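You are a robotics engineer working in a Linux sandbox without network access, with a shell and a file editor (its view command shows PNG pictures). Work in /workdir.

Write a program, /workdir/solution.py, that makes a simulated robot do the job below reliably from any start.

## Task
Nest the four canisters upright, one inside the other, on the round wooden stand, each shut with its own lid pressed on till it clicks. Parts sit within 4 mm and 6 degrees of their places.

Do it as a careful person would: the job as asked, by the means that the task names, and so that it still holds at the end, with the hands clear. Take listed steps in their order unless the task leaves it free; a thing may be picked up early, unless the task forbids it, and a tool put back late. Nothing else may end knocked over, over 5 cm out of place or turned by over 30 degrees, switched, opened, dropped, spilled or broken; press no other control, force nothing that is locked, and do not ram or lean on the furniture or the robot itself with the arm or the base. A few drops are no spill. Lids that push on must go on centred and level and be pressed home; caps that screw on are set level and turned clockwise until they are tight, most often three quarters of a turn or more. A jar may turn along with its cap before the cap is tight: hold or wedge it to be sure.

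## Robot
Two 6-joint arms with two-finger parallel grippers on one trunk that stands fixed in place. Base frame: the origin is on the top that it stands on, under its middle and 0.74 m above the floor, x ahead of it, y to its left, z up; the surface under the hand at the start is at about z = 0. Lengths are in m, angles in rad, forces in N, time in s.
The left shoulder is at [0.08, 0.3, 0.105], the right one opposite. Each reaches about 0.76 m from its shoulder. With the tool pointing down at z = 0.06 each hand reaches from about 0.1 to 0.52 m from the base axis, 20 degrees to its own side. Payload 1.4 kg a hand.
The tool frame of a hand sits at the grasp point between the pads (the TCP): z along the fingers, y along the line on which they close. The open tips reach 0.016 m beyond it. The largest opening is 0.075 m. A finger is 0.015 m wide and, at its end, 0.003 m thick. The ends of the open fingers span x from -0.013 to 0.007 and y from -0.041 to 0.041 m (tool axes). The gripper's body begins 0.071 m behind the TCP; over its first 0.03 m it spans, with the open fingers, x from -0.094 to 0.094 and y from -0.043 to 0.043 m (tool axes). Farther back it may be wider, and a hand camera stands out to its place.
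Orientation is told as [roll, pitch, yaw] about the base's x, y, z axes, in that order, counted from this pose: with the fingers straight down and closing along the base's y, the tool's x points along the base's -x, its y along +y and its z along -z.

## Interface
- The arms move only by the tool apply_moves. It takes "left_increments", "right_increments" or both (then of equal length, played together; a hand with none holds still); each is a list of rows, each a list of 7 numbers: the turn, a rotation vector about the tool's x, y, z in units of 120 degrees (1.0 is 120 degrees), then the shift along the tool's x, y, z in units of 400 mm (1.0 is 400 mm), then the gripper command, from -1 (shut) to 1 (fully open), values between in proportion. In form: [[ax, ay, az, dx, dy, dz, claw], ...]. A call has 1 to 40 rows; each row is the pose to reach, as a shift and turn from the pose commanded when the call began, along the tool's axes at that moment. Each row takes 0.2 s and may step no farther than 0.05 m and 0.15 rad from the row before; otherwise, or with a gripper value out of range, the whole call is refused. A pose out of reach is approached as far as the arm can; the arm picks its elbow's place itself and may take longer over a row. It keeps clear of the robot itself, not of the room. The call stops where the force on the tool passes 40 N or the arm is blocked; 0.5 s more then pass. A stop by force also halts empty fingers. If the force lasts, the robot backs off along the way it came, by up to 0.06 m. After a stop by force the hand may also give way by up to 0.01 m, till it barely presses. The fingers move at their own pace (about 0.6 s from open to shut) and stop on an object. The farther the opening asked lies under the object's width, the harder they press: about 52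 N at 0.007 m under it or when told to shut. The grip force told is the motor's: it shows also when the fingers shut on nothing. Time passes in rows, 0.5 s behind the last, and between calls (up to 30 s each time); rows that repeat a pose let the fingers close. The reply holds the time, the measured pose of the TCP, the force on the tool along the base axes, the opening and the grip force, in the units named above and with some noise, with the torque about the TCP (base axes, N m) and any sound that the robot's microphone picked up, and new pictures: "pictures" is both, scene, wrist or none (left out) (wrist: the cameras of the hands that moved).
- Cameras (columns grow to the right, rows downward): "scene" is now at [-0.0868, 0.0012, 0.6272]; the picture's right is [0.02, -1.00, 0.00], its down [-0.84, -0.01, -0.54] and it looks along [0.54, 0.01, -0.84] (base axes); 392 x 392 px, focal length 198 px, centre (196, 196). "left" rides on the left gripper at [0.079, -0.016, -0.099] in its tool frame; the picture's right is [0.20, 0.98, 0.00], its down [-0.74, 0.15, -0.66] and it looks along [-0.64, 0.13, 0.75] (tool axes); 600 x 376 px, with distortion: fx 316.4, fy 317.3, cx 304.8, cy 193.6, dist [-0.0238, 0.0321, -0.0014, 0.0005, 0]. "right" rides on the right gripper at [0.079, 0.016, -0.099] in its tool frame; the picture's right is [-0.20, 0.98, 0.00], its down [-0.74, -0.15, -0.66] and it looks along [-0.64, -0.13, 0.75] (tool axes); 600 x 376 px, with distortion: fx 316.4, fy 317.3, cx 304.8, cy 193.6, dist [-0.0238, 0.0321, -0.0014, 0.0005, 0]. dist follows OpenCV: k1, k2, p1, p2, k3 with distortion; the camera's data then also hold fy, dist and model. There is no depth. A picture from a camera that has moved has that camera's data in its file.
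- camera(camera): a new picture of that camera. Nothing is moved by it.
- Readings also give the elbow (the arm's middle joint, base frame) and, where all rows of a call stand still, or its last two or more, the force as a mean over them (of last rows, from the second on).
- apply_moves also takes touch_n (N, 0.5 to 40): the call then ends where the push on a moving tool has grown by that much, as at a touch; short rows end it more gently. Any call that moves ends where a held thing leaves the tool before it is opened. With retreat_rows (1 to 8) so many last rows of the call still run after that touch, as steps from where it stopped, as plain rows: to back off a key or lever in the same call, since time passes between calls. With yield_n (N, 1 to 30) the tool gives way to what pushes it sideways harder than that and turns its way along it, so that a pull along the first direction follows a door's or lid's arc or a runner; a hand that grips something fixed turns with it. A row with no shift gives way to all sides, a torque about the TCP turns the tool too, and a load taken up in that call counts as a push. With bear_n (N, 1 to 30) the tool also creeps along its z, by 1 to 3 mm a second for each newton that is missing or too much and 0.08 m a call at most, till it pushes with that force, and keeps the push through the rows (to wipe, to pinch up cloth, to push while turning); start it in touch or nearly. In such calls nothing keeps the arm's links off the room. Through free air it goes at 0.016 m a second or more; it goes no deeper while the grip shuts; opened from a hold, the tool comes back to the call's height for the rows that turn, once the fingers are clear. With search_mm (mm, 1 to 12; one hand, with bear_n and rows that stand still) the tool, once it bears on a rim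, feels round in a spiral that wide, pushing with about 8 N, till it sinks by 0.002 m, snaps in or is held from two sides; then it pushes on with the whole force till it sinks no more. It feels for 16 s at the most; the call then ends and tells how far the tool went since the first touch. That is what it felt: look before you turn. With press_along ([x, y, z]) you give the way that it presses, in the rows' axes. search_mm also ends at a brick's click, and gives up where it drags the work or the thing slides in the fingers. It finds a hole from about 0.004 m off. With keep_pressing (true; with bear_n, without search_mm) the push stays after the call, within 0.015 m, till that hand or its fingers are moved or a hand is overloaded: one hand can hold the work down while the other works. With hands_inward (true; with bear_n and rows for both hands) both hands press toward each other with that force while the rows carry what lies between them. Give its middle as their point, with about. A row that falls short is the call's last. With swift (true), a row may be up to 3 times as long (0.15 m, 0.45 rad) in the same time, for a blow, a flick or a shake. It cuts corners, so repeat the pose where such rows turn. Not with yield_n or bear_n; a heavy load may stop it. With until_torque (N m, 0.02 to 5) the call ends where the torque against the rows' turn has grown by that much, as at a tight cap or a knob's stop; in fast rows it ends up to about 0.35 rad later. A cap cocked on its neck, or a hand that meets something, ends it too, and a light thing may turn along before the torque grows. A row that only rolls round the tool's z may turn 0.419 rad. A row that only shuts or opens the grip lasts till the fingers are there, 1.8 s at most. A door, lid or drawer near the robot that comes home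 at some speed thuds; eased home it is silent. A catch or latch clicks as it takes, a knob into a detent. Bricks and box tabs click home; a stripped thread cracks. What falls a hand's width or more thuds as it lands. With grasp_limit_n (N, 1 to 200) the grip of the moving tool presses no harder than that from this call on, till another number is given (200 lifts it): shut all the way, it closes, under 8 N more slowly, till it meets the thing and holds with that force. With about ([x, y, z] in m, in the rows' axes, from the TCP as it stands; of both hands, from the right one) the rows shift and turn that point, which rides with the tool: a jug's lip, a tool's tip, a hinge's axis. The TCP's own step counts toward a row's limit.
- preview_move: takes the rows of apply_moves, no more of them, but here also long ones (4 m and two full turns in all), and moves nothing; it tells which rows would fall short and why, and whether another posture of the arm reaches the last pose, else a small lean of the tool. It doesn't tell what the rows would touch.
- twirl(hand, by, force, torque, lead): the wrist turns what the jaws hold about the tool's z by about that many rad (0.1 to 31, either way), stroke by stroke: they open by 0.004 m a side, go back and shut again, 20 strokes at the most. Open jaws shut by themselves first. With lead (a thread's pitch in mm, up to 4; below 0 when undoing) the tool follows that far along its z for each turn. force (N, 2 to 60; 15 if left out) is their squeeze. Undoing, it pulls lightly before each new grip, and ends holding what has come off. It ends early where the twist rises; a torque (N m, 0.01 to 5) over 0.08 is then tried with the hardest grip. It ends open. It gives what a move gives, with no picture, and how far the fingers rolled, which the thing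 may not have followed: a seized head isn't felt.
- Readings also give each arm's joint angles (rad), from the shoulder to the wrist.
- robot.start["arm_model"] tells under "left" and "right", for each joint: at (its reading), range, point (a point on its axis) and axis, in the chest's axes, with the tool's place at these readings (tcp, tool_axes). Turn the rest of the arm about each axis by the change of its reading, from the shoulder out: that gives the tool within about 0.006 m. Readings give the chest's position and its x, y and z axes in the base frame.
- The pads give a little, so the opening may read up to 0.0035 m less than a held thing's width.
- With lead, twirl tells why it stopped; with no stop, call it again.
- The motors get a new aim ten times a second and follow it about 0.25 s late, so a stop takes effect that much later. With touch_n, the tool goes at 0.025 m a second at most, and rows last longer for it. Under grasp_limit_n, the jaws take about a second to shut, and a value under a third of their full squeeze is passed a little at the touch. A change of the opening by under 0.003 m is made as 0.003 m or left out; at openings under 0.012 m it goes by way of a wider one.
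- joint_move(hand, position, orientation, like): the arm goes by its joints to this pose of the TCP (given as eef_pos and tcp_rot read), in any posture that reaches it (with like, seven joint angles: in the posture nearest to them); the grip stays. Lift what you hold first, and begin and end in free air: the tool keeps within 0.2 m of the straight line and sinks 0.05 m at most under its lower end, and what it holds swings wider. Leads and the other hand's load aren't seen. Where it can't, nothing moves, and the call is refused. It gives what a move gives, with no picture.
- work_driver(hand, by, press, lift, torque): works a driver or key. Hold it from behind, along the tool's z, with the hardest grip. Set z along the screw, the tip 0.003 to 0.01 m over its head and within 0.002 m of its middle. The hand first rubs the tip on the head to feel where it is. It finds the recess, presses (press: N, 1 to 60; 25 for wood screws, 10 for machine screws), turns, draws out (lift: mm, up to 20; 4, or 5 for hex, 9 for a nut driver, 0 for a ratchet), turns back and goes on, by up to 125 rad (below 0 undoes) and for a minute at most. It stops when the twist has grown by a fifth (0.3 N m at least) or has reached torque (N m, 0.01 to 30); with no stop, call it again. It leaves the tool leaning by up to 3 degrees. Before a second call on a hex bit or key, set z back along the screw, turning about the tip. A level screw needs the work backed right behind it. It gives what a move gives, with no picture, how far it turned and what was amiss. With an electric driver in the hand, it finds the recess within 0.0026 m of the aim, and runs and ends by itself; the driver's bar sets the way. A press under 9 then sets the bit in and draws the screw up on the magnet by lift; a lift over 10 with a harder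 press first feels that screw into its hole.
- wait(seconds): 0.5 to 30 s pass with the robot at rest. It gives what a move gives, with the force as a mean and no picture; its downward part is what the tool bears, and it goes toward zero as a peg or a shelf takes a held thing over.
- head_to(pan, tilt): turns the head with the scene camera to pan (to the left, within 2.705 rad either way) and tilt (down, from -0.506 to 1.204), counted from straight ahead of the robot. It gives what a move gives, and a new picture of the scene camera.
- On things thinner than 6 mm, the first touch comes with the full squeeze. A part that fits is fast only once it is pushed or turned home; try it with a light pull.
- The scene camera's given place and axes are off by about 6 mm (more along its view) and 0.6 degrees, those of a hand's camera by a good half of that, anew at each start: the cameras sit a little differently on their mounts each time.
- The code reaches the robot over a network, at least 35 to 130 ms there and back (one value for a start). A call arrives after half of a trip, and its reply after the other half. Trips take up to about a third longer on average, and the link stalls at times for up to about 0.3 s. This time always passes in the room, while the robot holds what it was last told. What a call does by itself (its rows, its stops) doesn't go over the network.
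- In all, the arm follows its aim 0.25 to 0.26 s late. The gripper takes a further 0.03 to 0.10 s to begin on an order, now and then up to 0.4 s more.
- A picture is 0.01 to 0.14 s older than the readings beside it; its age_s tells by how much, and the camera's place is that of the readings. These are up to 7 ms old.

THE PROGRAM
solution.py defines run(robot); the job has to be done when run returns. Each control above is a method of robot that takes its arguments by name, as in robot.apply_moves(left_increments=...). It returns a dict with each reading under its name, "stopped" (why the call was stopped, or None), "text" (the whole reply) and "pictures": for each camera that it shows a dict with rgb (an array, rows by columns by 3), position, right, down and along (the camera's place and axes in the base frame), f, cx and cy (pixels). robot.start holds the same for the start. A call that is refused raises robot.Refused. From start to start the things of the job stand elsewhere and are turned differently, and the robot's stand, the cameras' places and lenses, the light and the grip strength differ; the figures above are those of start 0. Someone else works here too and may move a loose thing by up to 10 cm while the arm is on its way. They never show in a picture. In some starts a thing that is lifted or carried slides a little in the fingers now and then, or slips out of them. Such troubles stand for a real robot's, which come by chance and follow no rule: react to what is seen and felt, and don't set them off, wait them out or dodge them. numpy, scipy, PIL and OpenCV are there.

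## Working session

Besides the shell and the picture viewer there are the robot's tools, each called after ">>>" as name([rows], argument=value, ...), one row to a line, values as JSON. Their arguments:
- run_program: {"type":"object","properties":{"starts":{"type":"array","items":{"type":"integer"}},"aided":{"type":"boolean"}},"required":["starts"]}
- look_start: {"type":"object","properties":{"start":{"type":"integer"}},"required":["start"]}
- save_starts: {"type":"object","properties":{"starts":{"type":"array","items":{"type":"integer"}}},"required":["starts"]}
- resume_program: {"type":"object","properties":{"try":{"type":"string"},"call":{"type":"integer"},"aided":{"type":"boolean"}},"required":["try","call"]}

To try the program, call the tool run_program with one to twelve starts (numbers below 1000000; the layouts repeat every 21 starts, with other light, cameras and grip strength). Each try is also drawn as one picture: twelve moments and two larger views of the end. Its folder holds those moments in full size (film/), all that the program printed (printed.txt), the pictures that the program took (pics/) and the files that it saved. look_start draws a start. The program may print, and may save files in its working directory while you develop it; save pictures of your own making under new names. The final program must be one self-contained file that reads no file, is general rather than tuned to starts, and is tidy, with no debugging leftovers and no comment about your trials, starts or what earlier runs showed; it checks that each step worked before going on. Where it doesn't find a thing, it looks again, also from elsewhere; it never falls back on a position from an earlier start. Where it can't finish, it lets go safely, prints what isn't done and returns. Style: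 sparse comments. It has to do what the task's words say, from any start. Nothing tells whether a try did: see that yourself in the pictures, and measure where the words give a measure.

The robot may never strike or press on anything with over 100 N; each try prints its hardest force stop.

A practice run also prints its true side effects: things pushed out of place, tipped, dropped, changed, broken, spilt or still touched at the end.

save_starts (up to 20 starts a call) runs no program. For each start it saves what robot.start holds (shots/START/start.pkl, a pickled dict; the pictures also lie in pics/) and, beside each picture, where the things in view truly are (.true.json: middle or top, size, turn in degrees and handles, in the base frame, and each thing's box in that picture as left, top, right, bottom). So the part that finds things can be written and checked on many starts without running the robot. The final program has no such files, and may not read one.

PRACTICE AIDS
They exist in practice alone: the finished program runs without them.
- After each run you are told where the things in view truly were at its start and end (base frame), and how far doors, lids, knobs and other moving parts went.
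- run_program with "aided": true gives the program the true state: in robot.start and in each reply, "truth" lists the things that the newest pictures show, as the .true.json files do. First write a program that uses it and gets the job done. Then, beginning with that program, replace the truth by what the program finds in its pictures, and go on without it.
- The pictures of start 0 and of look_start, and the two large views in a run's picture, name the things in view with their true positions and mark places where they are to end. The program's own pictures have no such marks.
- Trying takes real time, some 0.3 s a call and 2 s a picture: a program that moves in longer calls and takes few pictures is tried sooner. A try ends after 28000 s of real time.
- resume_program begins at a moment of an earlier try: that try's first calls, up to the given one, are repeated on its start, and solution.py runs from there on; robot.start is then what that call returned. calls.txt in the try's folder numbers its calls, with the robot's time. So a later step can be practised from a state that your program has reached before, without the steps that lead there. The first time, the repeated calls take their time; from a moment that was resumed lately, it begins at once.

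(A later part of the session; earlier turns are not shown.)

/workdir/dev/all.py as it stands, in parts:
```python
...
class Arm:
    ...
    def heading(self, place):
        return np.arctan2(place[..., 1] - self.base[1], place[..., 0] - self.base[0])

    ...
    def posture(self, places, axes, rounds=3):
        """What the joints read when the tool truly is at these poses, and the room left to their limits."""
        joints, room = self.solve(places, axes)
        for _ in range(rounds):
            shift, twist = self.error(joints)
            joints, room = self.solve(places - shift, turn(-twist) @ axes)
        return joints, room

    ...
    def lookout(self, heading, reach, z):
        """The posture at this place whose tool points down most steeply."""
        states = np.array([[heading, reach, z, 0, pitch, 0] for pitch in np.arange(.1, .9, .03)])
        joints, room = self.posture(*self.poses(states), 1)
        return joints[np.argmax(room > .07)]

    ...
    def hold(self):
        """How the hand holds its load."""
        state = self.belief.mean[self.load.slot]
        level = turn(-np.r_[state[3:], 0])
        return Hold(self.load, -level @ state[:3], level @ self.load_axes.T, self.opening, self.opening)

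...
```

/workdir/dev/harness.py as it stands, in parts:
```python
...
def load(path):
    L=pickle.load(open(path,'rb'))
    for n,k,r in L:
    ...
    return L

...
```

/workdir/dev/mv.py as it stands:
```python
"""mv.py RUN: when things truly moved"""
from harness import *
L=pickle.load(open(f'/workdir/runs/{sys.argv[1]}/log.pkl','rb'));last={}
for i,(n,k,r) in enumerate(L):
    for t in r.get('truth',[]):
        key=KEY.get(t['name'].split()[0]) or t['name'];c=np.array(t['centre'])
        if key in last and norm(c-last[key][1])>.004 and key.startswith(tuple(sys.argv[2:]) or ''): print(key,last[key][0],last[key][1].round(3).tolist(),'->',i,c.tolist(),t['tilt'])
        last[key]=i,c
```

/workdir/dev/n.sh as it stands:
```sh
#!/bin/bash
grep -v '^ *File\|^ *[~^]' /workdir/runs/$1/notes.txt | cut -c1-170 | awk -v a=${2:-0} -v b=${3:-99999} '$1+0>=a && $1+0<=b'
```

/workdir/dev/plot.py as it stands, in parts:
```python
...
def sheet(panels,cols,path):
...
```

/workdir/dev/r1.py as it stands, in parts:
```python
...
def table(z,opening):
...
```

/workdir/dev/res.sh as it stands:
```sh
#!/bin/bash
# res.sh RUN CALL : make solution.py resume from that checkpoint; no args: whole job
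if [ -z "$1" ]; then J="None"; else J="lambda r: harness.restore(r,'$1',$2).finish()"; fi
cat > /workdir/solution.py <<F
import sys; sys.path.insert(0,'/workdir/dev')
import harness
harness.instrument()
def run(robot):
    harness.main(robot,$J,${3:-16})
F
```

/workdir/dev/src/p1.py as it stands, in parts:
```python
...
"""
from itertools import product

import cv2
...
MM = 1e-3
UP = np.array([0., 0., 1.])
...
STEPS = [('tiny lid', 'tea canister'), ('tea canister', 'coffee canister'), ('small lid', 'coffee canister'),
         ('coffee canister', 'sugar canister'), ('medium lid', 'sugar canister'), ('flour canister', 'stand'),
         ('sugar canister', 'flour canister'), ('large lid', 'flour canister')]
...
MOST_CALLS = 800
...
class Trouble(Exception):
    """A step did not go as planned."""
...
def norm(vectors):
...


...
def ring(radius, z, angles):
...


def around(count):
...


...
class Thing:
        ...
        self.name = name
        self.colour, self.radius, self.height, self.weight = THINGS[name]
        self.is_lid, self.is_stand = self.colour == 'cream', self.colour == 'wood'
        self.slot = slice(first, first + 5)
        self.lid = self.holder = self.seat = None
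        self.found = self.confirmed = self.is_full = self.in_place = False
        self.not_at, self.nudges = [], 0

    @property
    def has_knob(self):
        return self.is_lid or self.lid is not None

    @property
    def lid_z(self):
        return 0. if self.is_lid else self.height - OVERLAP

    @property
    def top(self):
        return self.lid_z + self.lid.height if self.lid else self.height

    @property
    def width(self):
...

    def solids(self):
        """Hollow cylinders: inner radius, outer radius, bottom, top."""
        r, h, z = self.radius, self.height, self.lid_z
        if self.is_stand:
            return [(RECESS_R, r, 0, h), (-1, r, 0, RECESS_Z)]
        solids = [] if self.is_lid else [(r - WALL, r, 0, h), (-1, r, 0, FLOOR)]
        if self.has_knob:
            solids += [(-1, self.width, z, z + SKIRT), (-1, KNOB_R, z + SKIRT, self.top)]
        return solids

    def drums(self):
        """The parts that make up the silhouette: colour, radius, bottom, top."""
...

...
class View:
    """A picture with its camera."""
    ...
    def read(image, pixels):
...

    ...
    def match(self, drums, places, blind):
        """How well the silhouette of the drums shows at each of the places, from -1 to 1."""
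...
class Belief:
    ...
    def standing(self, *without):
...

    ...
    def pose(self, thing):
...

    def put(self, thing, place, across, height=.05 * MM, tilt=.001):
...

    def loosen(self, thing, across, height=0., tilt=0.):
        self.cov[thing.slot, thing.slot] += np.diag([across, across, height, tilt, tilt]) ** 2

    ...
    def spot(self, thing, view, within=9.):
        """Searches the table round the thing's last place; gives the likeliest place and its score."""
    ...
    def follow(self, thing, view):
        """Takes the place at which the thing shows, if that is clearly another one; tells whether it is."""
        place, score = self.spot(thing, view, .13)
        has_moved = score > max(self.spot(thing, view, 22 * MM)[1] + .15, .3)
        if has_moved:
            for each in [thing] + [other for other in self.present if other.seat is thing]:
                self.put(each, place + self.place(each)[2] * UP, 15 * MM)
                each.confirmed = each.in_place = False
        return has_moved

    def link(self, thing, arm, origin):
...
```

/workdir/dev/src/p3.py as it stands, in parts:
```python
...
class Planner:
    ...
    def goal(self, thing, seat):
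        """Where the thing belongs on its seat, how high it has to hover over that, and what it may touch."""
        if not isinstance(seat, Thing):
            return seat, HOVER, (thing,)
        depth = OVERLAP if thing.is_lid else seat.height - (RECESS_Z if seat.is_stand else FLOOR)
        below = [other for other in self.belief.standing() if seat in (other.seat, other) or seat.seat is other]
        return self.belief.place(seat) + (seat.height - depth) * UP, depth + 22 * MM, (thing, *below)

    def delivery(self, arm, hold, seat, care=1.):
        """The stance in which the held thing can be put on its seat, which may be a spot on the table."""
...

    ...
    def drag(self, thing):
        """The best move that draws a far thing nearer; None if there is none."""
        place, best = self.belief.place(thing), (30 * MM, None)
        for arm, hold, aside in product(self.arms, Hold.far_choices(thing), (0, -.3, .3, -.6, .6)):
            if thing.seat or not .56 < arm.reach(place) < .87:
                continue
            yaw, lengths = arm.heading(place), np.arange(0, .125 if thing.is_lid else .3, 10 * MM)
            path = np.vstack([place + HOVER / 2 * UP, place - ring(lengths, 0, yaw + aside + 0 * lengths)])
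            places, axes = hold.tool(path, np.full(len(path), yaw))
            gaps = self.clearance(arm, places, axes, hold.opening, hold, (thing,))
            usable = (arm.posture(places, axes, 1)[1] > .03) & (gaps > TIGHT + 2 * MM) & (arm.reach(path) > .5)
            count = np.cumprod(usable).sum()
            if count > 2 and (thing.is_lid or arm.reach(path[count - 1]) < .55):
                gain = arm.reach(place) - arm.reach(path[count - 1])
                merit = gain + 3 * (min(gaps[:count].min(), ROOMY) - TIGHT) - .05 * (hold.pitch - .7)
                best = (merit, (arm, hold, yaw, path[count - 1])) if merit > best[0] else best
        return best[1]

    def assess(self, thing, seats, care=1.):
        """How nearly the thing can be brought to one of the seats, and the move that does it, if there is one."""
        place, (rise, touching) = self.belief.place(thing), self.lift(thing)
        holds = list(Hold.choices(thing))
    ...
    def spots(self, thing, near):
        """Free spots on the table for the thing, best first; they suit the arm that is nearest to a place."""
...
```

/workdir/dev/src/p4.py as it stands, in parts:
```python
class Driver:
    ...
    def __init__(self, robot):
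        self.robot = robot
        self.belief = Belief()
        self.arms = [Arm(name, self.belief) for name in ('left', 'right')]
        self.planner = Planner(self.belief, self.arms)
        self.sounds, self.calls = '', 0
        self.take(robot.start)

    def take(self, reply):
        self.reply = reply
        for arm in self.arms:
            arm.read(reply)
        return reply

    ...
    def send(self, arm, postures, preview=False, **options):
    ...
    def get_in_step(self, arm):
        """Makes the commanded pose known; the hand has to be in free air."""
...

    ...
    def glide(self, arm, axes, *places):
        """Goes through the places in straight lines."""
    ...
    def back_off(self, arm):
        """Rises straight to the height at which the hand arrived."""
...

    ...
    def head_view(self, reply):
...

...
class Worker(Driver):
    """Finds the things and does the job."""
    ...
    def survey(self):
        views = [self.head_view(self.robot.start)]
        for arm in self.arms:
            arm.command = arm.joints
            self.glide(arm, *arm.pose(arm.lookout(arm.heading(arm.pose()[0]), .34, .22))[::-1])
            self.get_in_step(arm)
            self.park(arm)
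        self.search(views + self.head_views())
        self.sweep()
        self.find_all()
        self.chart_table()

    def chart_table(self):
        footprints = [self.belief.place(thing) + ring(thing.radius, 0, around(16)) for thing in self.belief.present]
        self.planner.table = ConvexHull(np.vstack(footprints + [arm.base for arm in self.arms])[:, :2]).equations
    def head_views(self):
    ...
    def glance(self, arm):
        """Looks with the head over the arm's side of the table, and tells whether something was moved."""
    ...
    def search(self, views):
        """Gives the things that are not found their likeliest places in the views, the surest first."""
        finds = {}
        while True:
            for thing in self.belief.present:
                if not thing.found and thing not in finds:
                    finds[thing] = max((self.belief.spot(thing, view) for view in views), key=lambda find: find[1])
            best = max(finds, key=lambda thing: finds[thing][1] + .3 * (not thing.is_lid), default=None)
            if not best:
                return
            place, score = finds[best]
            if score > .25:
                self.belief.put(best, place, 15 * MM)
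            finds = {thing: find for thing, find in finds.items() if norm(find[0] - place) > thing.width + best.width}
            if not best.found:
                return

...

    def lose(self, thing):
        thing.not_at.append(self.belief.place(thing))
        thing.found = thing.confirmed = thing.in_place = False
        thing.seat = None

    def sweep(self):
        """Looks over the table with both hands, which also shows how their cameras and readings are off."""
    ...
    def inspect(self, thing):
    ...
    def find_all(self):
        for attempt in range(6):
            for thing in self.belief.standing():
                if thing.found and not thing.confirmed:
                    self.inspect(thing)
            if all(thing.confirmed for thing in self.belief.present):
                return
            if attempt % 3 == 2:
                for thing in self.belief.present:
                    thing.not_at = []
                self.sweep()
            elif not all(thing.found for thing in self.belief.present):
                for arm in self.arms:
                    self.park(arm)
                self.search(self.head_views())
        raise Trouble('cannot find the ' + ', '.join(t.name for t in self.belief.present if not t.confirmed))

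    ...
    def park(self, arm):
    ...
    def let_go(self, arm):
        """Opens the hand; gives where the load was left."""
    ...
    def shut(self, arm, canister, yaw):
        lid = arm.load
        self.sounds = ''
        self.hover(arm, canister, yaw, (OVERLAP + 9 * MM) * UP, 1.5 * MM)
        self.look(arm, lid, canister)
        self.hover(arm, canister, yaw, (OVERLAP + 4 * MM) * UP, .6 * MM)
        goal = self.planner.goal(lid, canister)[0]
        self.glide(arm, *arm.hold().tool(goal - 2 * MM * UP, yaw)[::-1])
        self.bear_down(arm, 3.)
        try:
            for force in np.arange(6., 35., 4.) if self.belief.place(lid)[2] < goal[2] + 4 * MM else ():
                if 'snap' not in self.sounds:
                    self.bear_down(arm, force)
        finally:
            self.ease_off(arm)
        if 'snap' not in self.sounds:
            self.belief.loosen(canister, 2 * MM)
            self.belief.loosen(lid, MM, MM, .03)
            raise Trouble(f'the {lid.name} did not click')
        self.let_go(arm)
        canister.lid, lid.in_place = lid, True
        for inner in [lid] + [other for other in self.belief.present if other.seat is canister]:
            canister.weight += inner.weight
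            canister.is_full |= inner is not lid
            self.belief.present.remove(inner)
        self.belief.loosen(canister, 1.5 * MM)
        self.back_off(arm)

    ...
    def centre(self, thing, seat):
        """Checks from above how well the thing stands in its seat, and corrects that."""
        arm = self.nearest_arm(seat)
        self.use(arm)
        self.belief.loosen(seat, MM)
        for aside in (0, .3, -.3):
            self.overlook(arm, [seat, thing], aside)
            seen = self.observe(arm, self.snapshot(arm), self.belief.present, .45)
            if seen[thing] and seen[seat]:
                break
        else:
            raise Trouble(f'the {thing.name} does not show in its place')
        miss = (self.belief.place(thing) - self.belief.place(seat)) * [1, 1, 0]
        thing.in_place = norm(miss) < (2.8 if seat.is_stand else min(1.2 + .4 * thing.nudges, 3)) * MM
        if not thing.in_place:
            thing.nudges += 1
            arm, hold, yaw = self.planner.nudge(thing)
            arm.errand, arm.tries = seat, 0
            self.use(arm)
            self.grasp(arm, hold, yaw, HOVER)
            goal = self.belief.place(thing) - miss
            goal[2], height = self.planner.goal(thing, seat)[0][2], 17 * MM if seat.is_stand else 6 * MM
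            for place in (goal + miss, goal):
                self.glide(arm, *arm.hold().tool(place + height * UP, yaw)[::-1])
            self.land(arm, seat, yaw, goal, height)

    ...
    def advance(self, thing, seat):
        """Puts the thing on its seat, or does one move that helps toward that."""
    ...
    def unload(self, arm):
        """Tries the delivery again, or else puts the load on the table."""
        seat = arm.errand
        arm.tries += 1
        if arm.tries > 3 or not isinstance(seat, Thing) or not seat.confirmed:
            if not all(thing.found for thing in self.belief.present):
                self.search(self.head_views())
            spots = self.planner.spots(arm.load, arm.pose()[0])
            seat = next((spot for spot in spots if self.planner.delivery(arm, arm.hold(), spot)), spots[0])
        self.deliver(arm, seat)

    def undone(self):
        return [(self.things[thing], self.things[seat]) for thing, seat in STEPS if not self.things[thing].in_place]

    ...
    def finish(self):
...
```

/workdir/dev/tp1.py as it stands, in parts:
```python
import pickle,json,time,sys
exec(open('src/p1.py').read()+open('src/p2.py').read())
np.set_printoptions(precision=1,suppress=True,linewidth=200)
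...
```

```bash
cd /workdir/dev; cat pics.py; ./n.sh 033_start14 150 180; ./n.sh 033_start1 275 315
```

```text
"""pics.py RUN x0,y0,x1,y1 scale cols idx... : crops of logged wrist pictures (idx = index in this run's log)"""
from harness import *
from plot import sheet
L=load(f'/workdir/runs/{sys.argv[1]}/log.pkl');x0,y0,x1,y1=map(int,sys.argv[2].split(','));s=float(sys.argv[3]);P=[]
base=int(os.environ.get('BASE',0))
for i in map(int,sys.argv[5:]):
    for c,p in L[i-base][2]['pictures'].items():
        im=cv2.resize(p['rgb'][y0:y1,x0:x1,::-1],None,fx=s,fy=s,interpolation=cv2.INTER_CUBIC).copy();cv2.putText(im,str(i),(4,14),0,.5,(0,0,255));P.append(im)
sheet(P,int(sys.argv[4]),'/workdir/dev/m0.png')
150     see sug+64/59/0.3
154     see sug+49/65/6.0 flo+59/8/2.7 sta+69/88/1.1
155     stays coffee 0.18/0.05 err 9
155     held [  8.4  59.7 -89.6  -3.2   4.1] planned [  3.2  61.  -89.8] w 5.0 lag [  1.4   0.2 -12.1   6.9   2.    2.8]
155 deliver right [180.  60.   0.]
158     see sug+50/62/1.0 lar+66/88/0.8 sta+66/41/1.0
161     let go 
163 advance small lid coffee
163 park left
164     => MOVED medium lid 0.64/0.30 err 105
164 inspect medium lid
164 park left
166     MISS medium lid 2/11/33.8 off by 105
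166     see med-2/11/33.8 sma+52/78/1.2
166 lose medium lid
166 park left
166 park right
170 search [2]
170     found [('med', 16)]
170 inspect medium lid
170 park left
173     see med+67/89/10.8 sma+61/83/3.1
173 advance small lid coffee
173 park left
174     stays coffee 0.23/-1.00 err 9
174 drag right small lid p1.05 y0 -0.120 [ 728.  -448.9   -0. ]
177     see sma+55/67/3.2
276     see med+58/89/0.2 lar+60/88/0.6
281     see med+50/79/0.4 lar+61/89/1.2 sta+55/36/1.0
282     stays sugar 0.11/-1.00 err 4
282     => MOVED large lid 0.36/0.00 err 129
282     held [  2.2  -0.1 -32.5  -1.9  -0. ] planned [  2.5   0.  -31.7] w 22.5 lag [  2.  -13.3  -5.    4.5  -0.   -2.6]
282 deliver right sugar
284     see med+48/37/0.2 cof+71/87/2.4 sug+62/84/1.6
286     see med+56/70/0.1 cof+64/84/1.8 sug+63/85/2.5
292     see med+50/71/1.2
295     bear 3.0 z 120.5 [ 437.3 -178.7] [1.4, 1.8, 4.6]
296     bear 6.0 z 120.1 [ 437.2 -178.6] [1.7, 0.6, 6.5]
297     bear 10.0 z 119.5 [ 437.  -178.3] [0.0, -0.1, 8.2]
298     bear 14.0 z 118.7 [ 437.1 -178.9] [0.9, 0.8, 15.1]
299    ! None snap
299     bear 18.0 z 117.3 [ 437.2 -179.5] [-3.0, -0.8, 15.6]
300     bear 0.0 z 119.6 [ 437.3 -178.5] [-3.8, -1.1, -1.4]
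301     bear 0.0 z 119.9 [ 437.4 -178.2] [-1.1, 0.1, -1.0]
302     let go [-0.   0.2 87.3]
304     shut sugar
304 inspect large lid
304 park left
306     MISS large lid 12/22/69.7 off by 129
306     see lar-12/22/69.7 sug+53/37/0.6
306 lose large lid
306 park left
306 park right
310 search [2]
310     found [('lar', 8)]
310 inspect large lid
310 park right
313     see lar+70/94/10.1 sta+52/40/1.0
313 advance flour stand
313 park right
314     stays flour 0.15/-1.00 err 3
314 pick left flour p0.74 y-77 -0.214
```

```bash
cd /workdir/dev; cat > /tmp/two.py <<'E'
import sys; sys.path.insert(0,'/workdir/dev')
from harness import *
from plot import sheet
P=[]
for run,i in (('033_start14',164),('033_start1',282)):
    L=load(f'/workdir/runs/{run}/log.pkl');p=L[i][2]['pictures']['scene']
    P.append(cv2.resize(p['rgb'][...,::-1],None,fx=2,fy=2,interpolation=cv2.INTER_CUBIC))
sheet(P,2,'/workdir/dev/m0.png')
E
python /tmp/two.py
```

```text
(no output)
```

View /workdir/dev/m0.png

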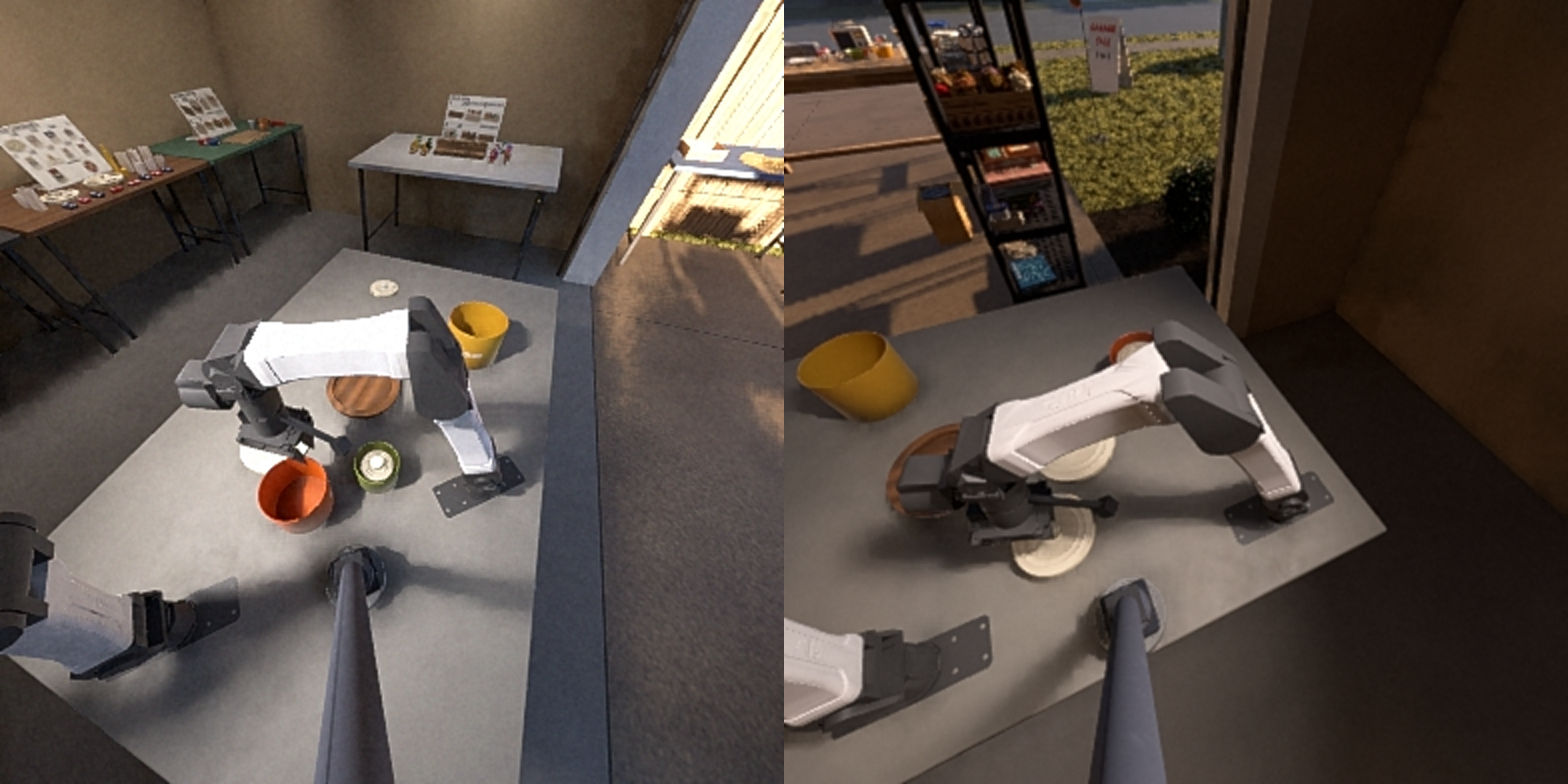

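```bash
cd /workdir/runs; grep -H 'slipped\|left the tool' */notes.txt | cut -c1-170; cd ../dev; ./n.sh 033_start1 430 462; python mv.py 033_start1 large | tail -22; python mv.py 033_start3 flour stand | head
```

```text
023_start0/notes.txt:367    ! stopped in row 7 (right hand): the held thing left the tool; the commanded pose is now the measured one None
023_start0/notes.txt:367    TROUBLE in pick stopped in row 7 (right hand): the held thing left the tool; the commanded pose is now the measured one
030_start11/notes.txt: 57    ! stopped in row 30 (right hand): the held thing left the tool; the commanded pose is now the measured one None
030_start11/notes.txt: 57    TROUBLE in fetch the tea canister slipped out
033_start1/notes.txt:444    ! stopped in row 5 (left hand): the held thing left the tool; the commanded pose is now the measured one None
033_start1/notes.txt:444    TROUBLE in deliver the large lid slipped out
431     check sugar true [-1. -1.  4.] tilt 0 believed [-0.3 -0.7  4. ]
431     see sug+79/88/0.5 flo+68/91/1.1 lar+69/85/2.4
431     => sugar [-1. -1.  4.] tilt 0 nudges 1
431 advance large lid flour
431 park right
432     stays stand 0.11/-1.00 err 1
432 pick left large lid p0.20 y-0 -0.819
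435     see lar+70/90/1.4
438     see lar+70/86/0.3
442     see lar+67/72/0.2
443     stays stand 0.09/-1.00 err 1
443     held [  2.3  -0.2 -31.2  -0.3   2.2] planned [  2.5   0.  -31.7] w 22.5 lag [  3.7 -12.5   0.1  -1.6  -1.7   1.7]
443 deliver left flour
444    ! stopped in row 5 (left hand): the held thing left the tool; the commanded pose is now the measured one None
444    TROUBLE in deliver the large lid slipped out
445 inspect large lid
445 park right
447     see lar+71/94/17.0 sta+48/32/1.0
447 advance large lid flour
447 park right
448     stays stand 0.10/-1.00 err 1
448 pick left large lid p0.20 y-0 -0.826
451     see lar+70/90/0.9
454     see lar+69/88/0.4
459     see lar+67/71/0.7
460     stays stand 0.08/-1.00 err 1
460     held [  2.8  -0.1 -30.1   2.    2.6] planned [  2.5   0.  -31.7] w 22.5 lag [-0.4 -7.5 -5.6  1.4  0.2  5.2]
460 deliver left flour
large lid 440 [0.331, 0.012, 0.014] -> 441 [0.33, 0.014, 0.043] 2
large lid 443 [0.33, 0.013, 0.043] -> 444 [0.328, 0.01, 0.014] 0
large lid 457 [0.328, 0.01, 0.014] -> 458 [0.326, 0.012, 0.044] 2
large lid 460 [0.326, 0.012, 0.045] -> 461 [0.362, 0.162, 0.198] 9
large lid 461 [0.362, 0.162, 0.198] -> 462 [0.336, 0.315, 0.171] 1
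large lid 463 [0.336, 0.315, 0.171] -> 464 [0.25, 0.113, 0.157] 0
large lid 465 [0.25, 0.113, 0.157] -> 466 [0.373, 0.248, 0.17] 1
large lid 467 [0.373, 0.248, 0.17] -> 468 [0.375, 0.249, 0.158] 0
large lid 469 [0.374, 0.249, 0.157] -> 470 [0.373, 0.248, 0.15] 0
large lid 473 [0.374, 0.248, 0.151] -> 474 [0.374, 0.248, 0.14] 0
flour canister 275 [0.474, 0.467, 0.062] -> 276 [0.473, 0.466, 0.109] 1
flour canister 278 [0.473, 0.466, 0.109] -> 279 [0.399, 0.217, 0.192] 10
flour canister 279 [0.399, 0.217, 0.192] -> 280 [0.295, 0.061, 0.11] 1
flour canister 281 [0.295, 0.061, 0.11] -> 282 [0.38, 0.245, 0.109] 1
flour canister 283 [0.38, 0.246, 0.109] -> 284 [0.381, 0.246, 0.094] 1
flour canister 287 [0.38, 0.247, 0.088] -> 288 [0.38, 0.246, 0.072] 0
```

```bash
cd /workdir/dev; ./n.sh 023_start0 355 385; python mv.py 023_start0 flour sugar large | awk '$3>=360 && $3<=390'; python mv.py 033_start3 | awk '{print $1,$2}' | uniq -c | head -40; ls ../runs/033_start3; cat ../runs/033_start3/printed.txt
```

```text
356 pick right large lid p0.46 y-0 1.150
356 grasp right large lid p0.46 y-0 1.150 0.040
360     see lar+67/89/1.3 sta+68/38/0.9
363     see lar+66/86/0.7 sta+67/37/0.5
367    ! stopped in row 7 (right hand): the held thing left the tool; the commanded pose is now the measured one None
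367    TROUBLE in pick stopped in row 7 (right hand): the held thing left the tool; the commanded pose is now the measured one
369 unload right
369 deliver right flour
371     check sugar true [-2.  0.  4.] tilt 0 believed [-0.6 -0.1  3.7]
371     check flour true [ 1. -1. 10.] tilt 0 believed [ 0.3 -1.1 10.4]
371     see lar-12/20/2.3 sug+74/88/2.9 flo+72/68/2.5 sta+59/51/1.5
373     check sugar true [-2.  0.  4.] tilt 0 believed [-1.3  0.4  3.7]
373     see lar-14/16/8.2 sug+73/87/0.4 flo+68/88/2.2
373    TROUBLE in deliver the flour canister does not show
373 unload right
373 deliver right flour
375     check sugar true [-2.  0.  4.] tilt 0 believed [-1.1  0.2  3.5]
375     see lar-14/21/5.8 sug+71/86/1.5 flo+72/68/1.9
377     check sugar true [-2.  0.  4.] tilt 0 believed [-1.7  0.6  3.5]
377     see lar-18/18/10.6 sug+73/87/0.8 flo+68/88/1.5
377    TROUBLE in deliver the flour canister does not show
377 unload right
377 deliver right flour
379     check sugar true [-2.  0.  4.] tilt 0 believed [-1.6  0.4  3.5]
379     see lar-11/21/8.2 sug+71/86/1.3 flo+73/73/1.6
381     check sugar true [-2.  0.  4.] tilt 0 believed [-1.8  0.6  3.5]
381     see lar-17/24/11.5 sug+72/88/0.9 flo+67/89/0.9
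381    TROUBLE in deliver the flour canister does not show
381 unload right
381 deliver right [ 400. -280.    0.]
383     see lar-3/5/0.7 sta+62/36/1.3
      5 tea canister
      9 tiny lid
      1 tea canister
      1 tiny lid
      1 tea canister
      1 tiny lid
      1 tea canister
      1 tiny lid
      1 tea canister
      1 tiny lid
      1 tea canister
      1 tiny lid
      1 tea canister
      1 tiny lid
      1 tea canister
      1 tiny lid
      9 small lid
      5 sugar canister
      1 coffee canister
      1 tea canister
      1 small lid
      1 tiny lid
      1 coffee canister
      1 tea canister
      1 small lid
      1 tiny lid
      1 coffee canister
      1 tea canister
      1 small lid
      1 tiny lid
      1 coffee canister
      1 tea canister
      1 small lid
      1 tiny lid
      1 coffee canister
      1 tea canister
      1 small lid
      1 tiny lid
      1 coffee canister
      1 tea canister
calls.txt
ck_109.pkl
ck_140.pkl
ck_142.pkl
ck_178.pkl
ck_200.pkl
ck_228.pkl
ck_230.pkl
ck_265.pkl
ck_292.pkl
ck_294.pkl
ck_321.pkl
ck_336.pkl
ck_338.pkl
ck_374.pkl
ck_47.pkl
ck_71.pkl
film
film.png
log.pkl
notes.txt
pics
printed.txt
solution.py
states.pkl
142 => tea [ 0. -1. 4.] nudges 0; 230 => coffee [-1. 0. 4.] nudges 0; 294 => flour [ 0. -2. 10.] nudges 0; 338 => sugar [-2. 0. 4.] nudges 1; 376 calls 377 pics 99 real 683 cpu 58
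```

```bash
cd /workdir/dev; cp -r src src_033; python - <<'E'
import re
def sub(f,a,b,n=1):
    s=open(f).read(); assert s.count(a)==n,(f,a,s.count(a)); open(f,'w').write(s.replace(a,b))
p1,p3,p4='src/p1.py','src/p3.py','src/p4.py'
sub(p1,'from itertools import product\n','from contextlib import suppress\nfrom itertools import product\n')
sub(p1,'''        """Takes the place at which the thing shows, if that is clearly another one; tells whether it is."""
        place, score = self.spot(thing, view, .13)
        has_moved = score > max(self.spot(thing, view, 22 * MM)[1] + .15, .3)
        if has_moved:
            for each in [thing] + [other for other in self.present if other.seat is thing]:
                self.put(each, place + self.place(each)[2] * UP, 15 * MM)
                each.confirmed = each.in_place = False
        return has_moved
''','''        """Takes the place at which the thing shows, if that is clearly another one; tells whether it is."""
        if thing.is_lid and view.match(thing.drums(), self.place(thing)[None], view.blind)[1] < .8:
            return False
        place, score = self.spot(thing, view, .13)
        has_moved = score > max(self.spot(thing, view, 22 * MM)[1] + .15, .3)
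        if has_moved:
            self.relocate(thing, place)
        return has_moved
''')
sub(p1,'''    def loosen(self, thing''','''    def relocate(self, thing, place):
        """Takes a new rough place for the thing, and for what stands in it."""
        shift = place - self.place(thing)
        for each in self.present:
            if thing in each.stack:
                self.put(each, self.place(each) + shift, 15 * MM)
                each.confirmed = each.in_place = False

    def loosen(self, thing''')
sub(p1,'''    def solids(self):''','''    @property
    def stack(self):
        """The thing and all that it stands in."""
        return [self] + (self.seat.stack if self.seat else [])

    def solids(self):''')
sub(p3,'''        below = [other for other in self.belief.standing() if seat in (other.seat, other) or seat.seat is other]
''','''        below = [other for other in self.belief.standing() if other.seat is seat] + seat.stack
''')
sub(p3,'''        return best[1]



    def plan''','''        return best[1]

    def plan''')
s=open(p3).read().rstrip('\n')+'\n\n\n';open(p3,'w').write(s)
sub(p4,'''        self.take(robot.start)

''','''        self.first_view = self.head_view(robot.start)
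        for arm in self.arms:
            arm.command, arm.view = arm.joints, View(robot.start['pictures'][arm.name])

''')
sub(p4,'''        self.reply = reply
        for arm''','''        for arm''')
sub(p4,'''        views = [self.head_view(self.robot.start)]
        for arm in self.arms:
            arm.command = arm.joints
            self.glide(arm, *arm.pose(arm.lookout(arm.heading(arm.pose()[0]), .34, .22))[::-1])
            self.get_in_step(arm)
            self.park(arm)
        self.search(views + self.head_views())
        self.sweep()
        self.find_all()
        self.chart_table()

    def chart_table(self):
        footprints''','''        """Finds all the things; the area that they span is known to be table."""
        for arm in self.arms:
            if not arm.in_step:
                self.glide(arm, *arm.pose(arm.lookout(arm.heading(arm.pose()[0]), .34, .22))[::-1])
                self.get_in_step(arm)
            self.park(arm)
        self.search([self.first_view] + self.head_views())
        self.sweep()
        self.find_all()
        footprints''')
sub(p4,"                self.belief.put(best, place, 15 * MM)\n","                self.belief.relocate(best, place)\n")
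sub(p4,'''    def lose(self, thing):
        thing.not_at.append(self.belief.place(thing))
        thing.found = thing.confirmed = thing.in_place = False
        thing.seat = None
''','''    def lose(self, thing):
        if thing.seat is None or thing.seat.confirmed:
            thing.not_at.append(self.belief.place(thing))
            thing.found = thing.confirmed = thing.in_place = False
            thing.seat = None
''')
sub(p4,'''                if thing.found and not thing.confirmed:
                    self.inspect(thing)''','''                if not thing.confirmed and (thing.seat is None or thing.seat.confirmed):
                    self.inspect(thing)''')
sub(p4,'''        canister.lid, lid.in_place = lid, True
''','''        canister.lid, lid.in_place, canister.in_place = lid, True, False
''')
sub(p4,'''        thing.in_place = norm(miss) < (2.8 if seat.is_stand else min(1.2 + .4 * thing.nudges, 3)) * MM
''','''        allowed = (4 if thing.lid else 2.8) if seat.is_stand else min(1.2 + .4 * thing.nudges, 3)
        thing.in_place = norm(miss) < allowed * MM
''')
sub(p4,'''            spots = self.planner.spots(arm.load, arm.pose()[0])
            seat = next((spot for spot in spots if self.planner.delivery(arm, arm.hold(), spot)), spots[0])
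''','''            spots = self.planner.spots(arm.load, arm.pose()[0])
            seat = next((spot for care in (1., .3) for spot in spots
                         if self.planner.delivery(arm, arm.hold(), spot, care)), None)
            if seat is None:
                raise Trouble(f'no free spot for the {arm.load.name}')
''')
s=open(p4).read();i=s.index('    def undone(self):')
s=s[:i]+'''    def free_hands(self):
        for arm in self.arms:
            self.back_off(arm)
            if arm.load:
                self.unload(arm)

    def withdraw(self, arm):
        """Takes the hand clear. A load that can go nowhere else is lowered until something bears it."""
        if arm.load:
            place, axes = arm.pose()
            path = place - np.linspace(0, self.belief.place(arm.load)[2], 30)[:, None] * UP
            with suppress(Trouble):
                self.send(arm, arm.posture(path, np.array([axes] * len(path)))[0], touch_n=8)
        if arm.load:
            self.let_go(arm)
        self.back_off(arm)
        self.park(arm)

    def undone(self):
        return [(self.things[thing], self.things[seat]) for thing, seat in STEPS if not self.things[thing].in_place]

    def work(self):
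        troubles = []
        while self.undone() and self.calls < MOST_CALLS and all(troubles.count(each) < 7 for each in troubles):
            try:
                if self.planner.table is None:
                    self.survey()
                self.free_hands()
                self.find_all()
                self.advance(*self.undone()[0])
            except (Trouble, np.linalg.LinAlgError) as trouble:
                troubles.append(str(trouble))
        for arm in self.arms * 2:
            arm.errand = None
            with suppress(Trouble):
                self.free_hands()
            with suppress(Trouble):
                self.withdraw(arm)
        for thing, seat in self.undone():
            print(f'Not done: the {thing.name} is not known to sit right on or in the {seat.name}.')
        if self.undone() and troubles:
            print('Last trouble:', troubles[-1])


def run(robot):
    Worker(robot).work()
'''
open(p4,'w').write(s)
E
grep -n 'self.reply\|\.finish\|chart_table' src/*.py harness.py mock.py res.sh why.py; cat mock.py | head -120; cat mk.sh
```

```text
mock.py:19:        s.chart_table()
mock.py:63:        try: w.survey();w.finish()
res.sh:3:if [ -z "$1" ]; then J="None"; else J="lambda r: harness.restore(r,'$1',$2).finish()"; fi
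"""Kinematic mock: perfect perception, teleporting things; tests the planner."""
from harness import *
import harness,json
class MockRobot:
    class Refused(Exception): pass
    def __init__(s,start): s.start=start
def layout(s):
    T={KEY[t['name'].split()[0]]:np.array(t['centre'])*[1,1,0] for t in json.load(open(f'/workdir/shots/{s}/pics/000_scene.true.json'))['things']}
    return T
class Mock(Worker):
    def __init__(s,seed,T):
        st=pickle.load(open(f'/workdir/shots/{seed%21}/start.pkl','rb'))
        super().__init__(MockRobot(st));s.notes=[];s.seed=seed;s.T=T;s.fails=0
        for a in s.arms: a.view=View(st['pictures'][a.name])
    def survey(s):
        for n,p in s.T.items(): s.belief.put(s.things[n],p,.001);s.things[n].confirmed=True
        for a in s.arms:
            a.joints=a.command=a.lookout(1.65*a.side,.22,.21);a.parked=a.in_step=True
        s.chart_table()
    def drive(s,arm,j):
        room=leeway(j)
        if room.min()<-.005: s.notes.append('ROOM%.3f'%room.min())
        arm.joints=arm.command=j[-1];return 0*j[-1]
    def bear_down(s,arm,f): s.sounds+='snap'
    def get_in_step(s,arm): arm.in_step=True
    def set_grip(s,arm,o,f=0): arm.grip=o;arm.opening=o if o else s.w
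    def travel(s,arm,*goals):
        try: super().travel(arm,*goals)
        except Trouble:
            st=np.array([arm.state(*arm.pose()),arm.state(*arm.pose(goals[0]))])
            s.notes.append('NOWAY %s %s %s %s %s'%(sys._getframe(1).f_code.co_name,arm.name,st.round(2).tolist(),s.planner.clearance(arm,*arm.poses(st),arm.opening,arm.load and arm.hold()).round(3).tolist(),arm.load and arm.load.name));raise SystemError
    def snapshot(s,arm): return None
    def glance(s,*a): pass
    def observe(s,arm,reply,things,reach=0): return {t:True for t in things}
    def find_all(s): pass
    def advance(s,*a):
        try: super().advance(*a)
        except Trouble as e:
            for a in s.arms: a.view=None
            pickle.dump({k:v for k,v in s.__dict__.items() if k not in('robot','reply')},open('/tmp/stuck%d.pkl'%s.seed,'wb'))
            raise SystemError('STUCK '+str(e))
    def land(s,arm,seat,yaw,goal,h):
        t=arm.load;super().land(arm,seat,yaw,goal,h);s.belief.put(t,goal,.001)
    def grasp(s,arm,hold,yaw,rise):
        s.w=hold.width;s.notes.append('%s:%s/%.2f'%(arm.name[0],hold.thing.name[:3],hold.pitch));super().grasp(arm,hold,yaw,rise)
    def drag(s,arm,hold,yaw,spot):
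        s.w=0;s.notes.append('%s:DRAG %s/%.2f>(%.2f,%.2f)'%(arm.name[0],hold.thing.name[:3],hold.pitch,*spot[:2]));super().drag(arm,hold,yaw,spot);s.belief.put(hold.thing,spot,.001);hold.thing.confirmed=True
    def send(s,arm,j,**k): arm.joints=arm.command=j[-1]-arm.give(j[-1],-3*UP)
    def fetch(s,*a): super().fetch(*a);s.notes[-1]+='FETCH'
    def deliver(s,arm,seat):
        if not isinstance(seat,Thing): s.notes[-1]+='>(%.2f,%.2f)'%tuple(seat[:2])
        super().deliver(arm,seat)
def shuffle(T,seed):
    "someone moves one thing by up to 10 cm"
    r=np.random.default_rng(seed);names=[n for n in T if n!='stand']
    while True:
        n=r.choice(names);a=r.uniform(0,7);p=T[n]+r.uniform(.05,.1)*np.array([np.cos(a),np.sin(a),0])
        if all(norm(p-q)>THINGS[n][1]+THINGS[m][1]+.01 for m,q in T.items() if m!=n) and min(norm(abs(p)-BASE)-.08,norm(p)-.08)>THINGS[n][1] and p[0]>.05: T[n]=p;return n
if __name__=='__main__':
    for s in map(int,sys.argv[1:]):
        T=layout(s%21);moved=shuffle(T,s) if s>20 else ''
        w=Mock(s,T);t0=time.time()
        try: w.survey();w.finish()
        except (Trouble,SystemError) as e: w.notes.append('TROUBLE '+str(e))
        print(s,'OK ' if not w.undone() else 'FAIL',moved[:3],' '.join(w.notes),'%.0fs'%(time.time()-t0),flush=True)
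#!/bin/bash
# usage: mk.sh starts...
export OMP_NUM_THREADS=1 OPENBLAS_NUM_THREADS=1
python -c "import harness"
printf '%s\n' "$@" | xargs -P2 -I{} timeout 500 python mock.py {} 2>&1 | sort -n | cut -c1-420
```

```bash
cd /workdir/dev; python - <<'E'
def sub(f,a,b,n=1):
    s=open(f).read(); assert s.count(a)==n,(f,a,s.count(a)); open(f,'w').write(s.replace(a,b))
p4='src/p4.py'
sub(p4,'''    def free_hands(self):
        for arm in self.arms:
            self.back_off(arm)
            if arm.load:
                self.unload(arm)

    def withdraw(self, arm):
        """Takes the hand clear. A load that can go nowhere else is lowered until something bears it."""
        if arm.load:
''','''    def free(self, arm):
        self.back_off(arm)
        if arm.load:
            self.unload(arm)

    def withdraw(self, arm):
        """Takes the hand clear. A load that can go nowhere else is lowered until something bears it."""
        arm.errand = None
        with suppress(Trouble):
            self.free(arm)
        if arm.load:
''')
sub(p4,'''                self.free_hands()
                self.find_all()''','''                for arm in self.arms:
                    self.free(arm)
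                self.find_all()''')
sub(p4,'''            arm.errand = None
            with suppress(Trouble):
                self.free_hands()
            with suppress(Trouble):
                self.withdraw(arm)''','''            with suppress(Trouble):
                self.withdraw(arm)''')
sub('mock.py','        s.chart_table()\n','''        s.planner.table=ConvexHull(np.vstack([s.belief.place(t)+ring(t.radius,0,around(16)) for t in s.belief.present]+[a.base for a in s.arms])[:,:2]).equations
''')
sub('mock.py','try: w.survey();w.finish()','try: w.work()')
sub('mock.py','def glance(s,*a): pass','def glance(s,*a): return 0')
sub('res.sh','.finish()','.work()')
sub('harness.py',"if k not in('robot','reply')}","if k not in('robot','first_view')}")
sub('mock.py',"not in('robot','reply')","not in('robot','first_view')")
E
./mk.sh 0 1 8 9; ./res.sh
```

```text
0 OK   r:tea/0.05>(0.30,-0.02) l:tin/0.05 l:tea/0.05 r:sma/0.60>(0.30,-0.02) l:sma/0.05 l:cof/0.33 r:med/0.20 r:flo/0.33 r:sug/0.74 l:lar/0.60 14s
1 OK   l:tin/0.60 r:cof/0.05>(0.18,-0.08) l:tea/0.60 l:sma/0.20 r:sug/0.60>(0.44,-0.18) r:cof/0.33 l:med/0.05>(0.16,0.08) r:med/0.20 l:flo/0.74>(0.40,0.48) l:flo/0.20 l:sug/0.86>(0.40,0.48) l:sug/0.46 l:lar/0.20 20s
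8 OK   l:tin/0.33 r:cof/0.46>(0.42,0.06) l:tea/0.33 l:sma/0.20 l:sug/0.46>(0.28,0.60) l:cof/0.33 l:med/0.20 l:flo/0.33 l:sug/0.46 l:lar/0.20 18s
9 OK   l:tea/0.60>(0.18,0.06) r:tin/0.05 r:tea/0.33 l:sma/0.20>(0.18,0.08) r:sma/0.20 r:cof/0.46 r:med/0.20 r:flo/0.60 r:sug/0.46 r:lar/0.20 15s
```

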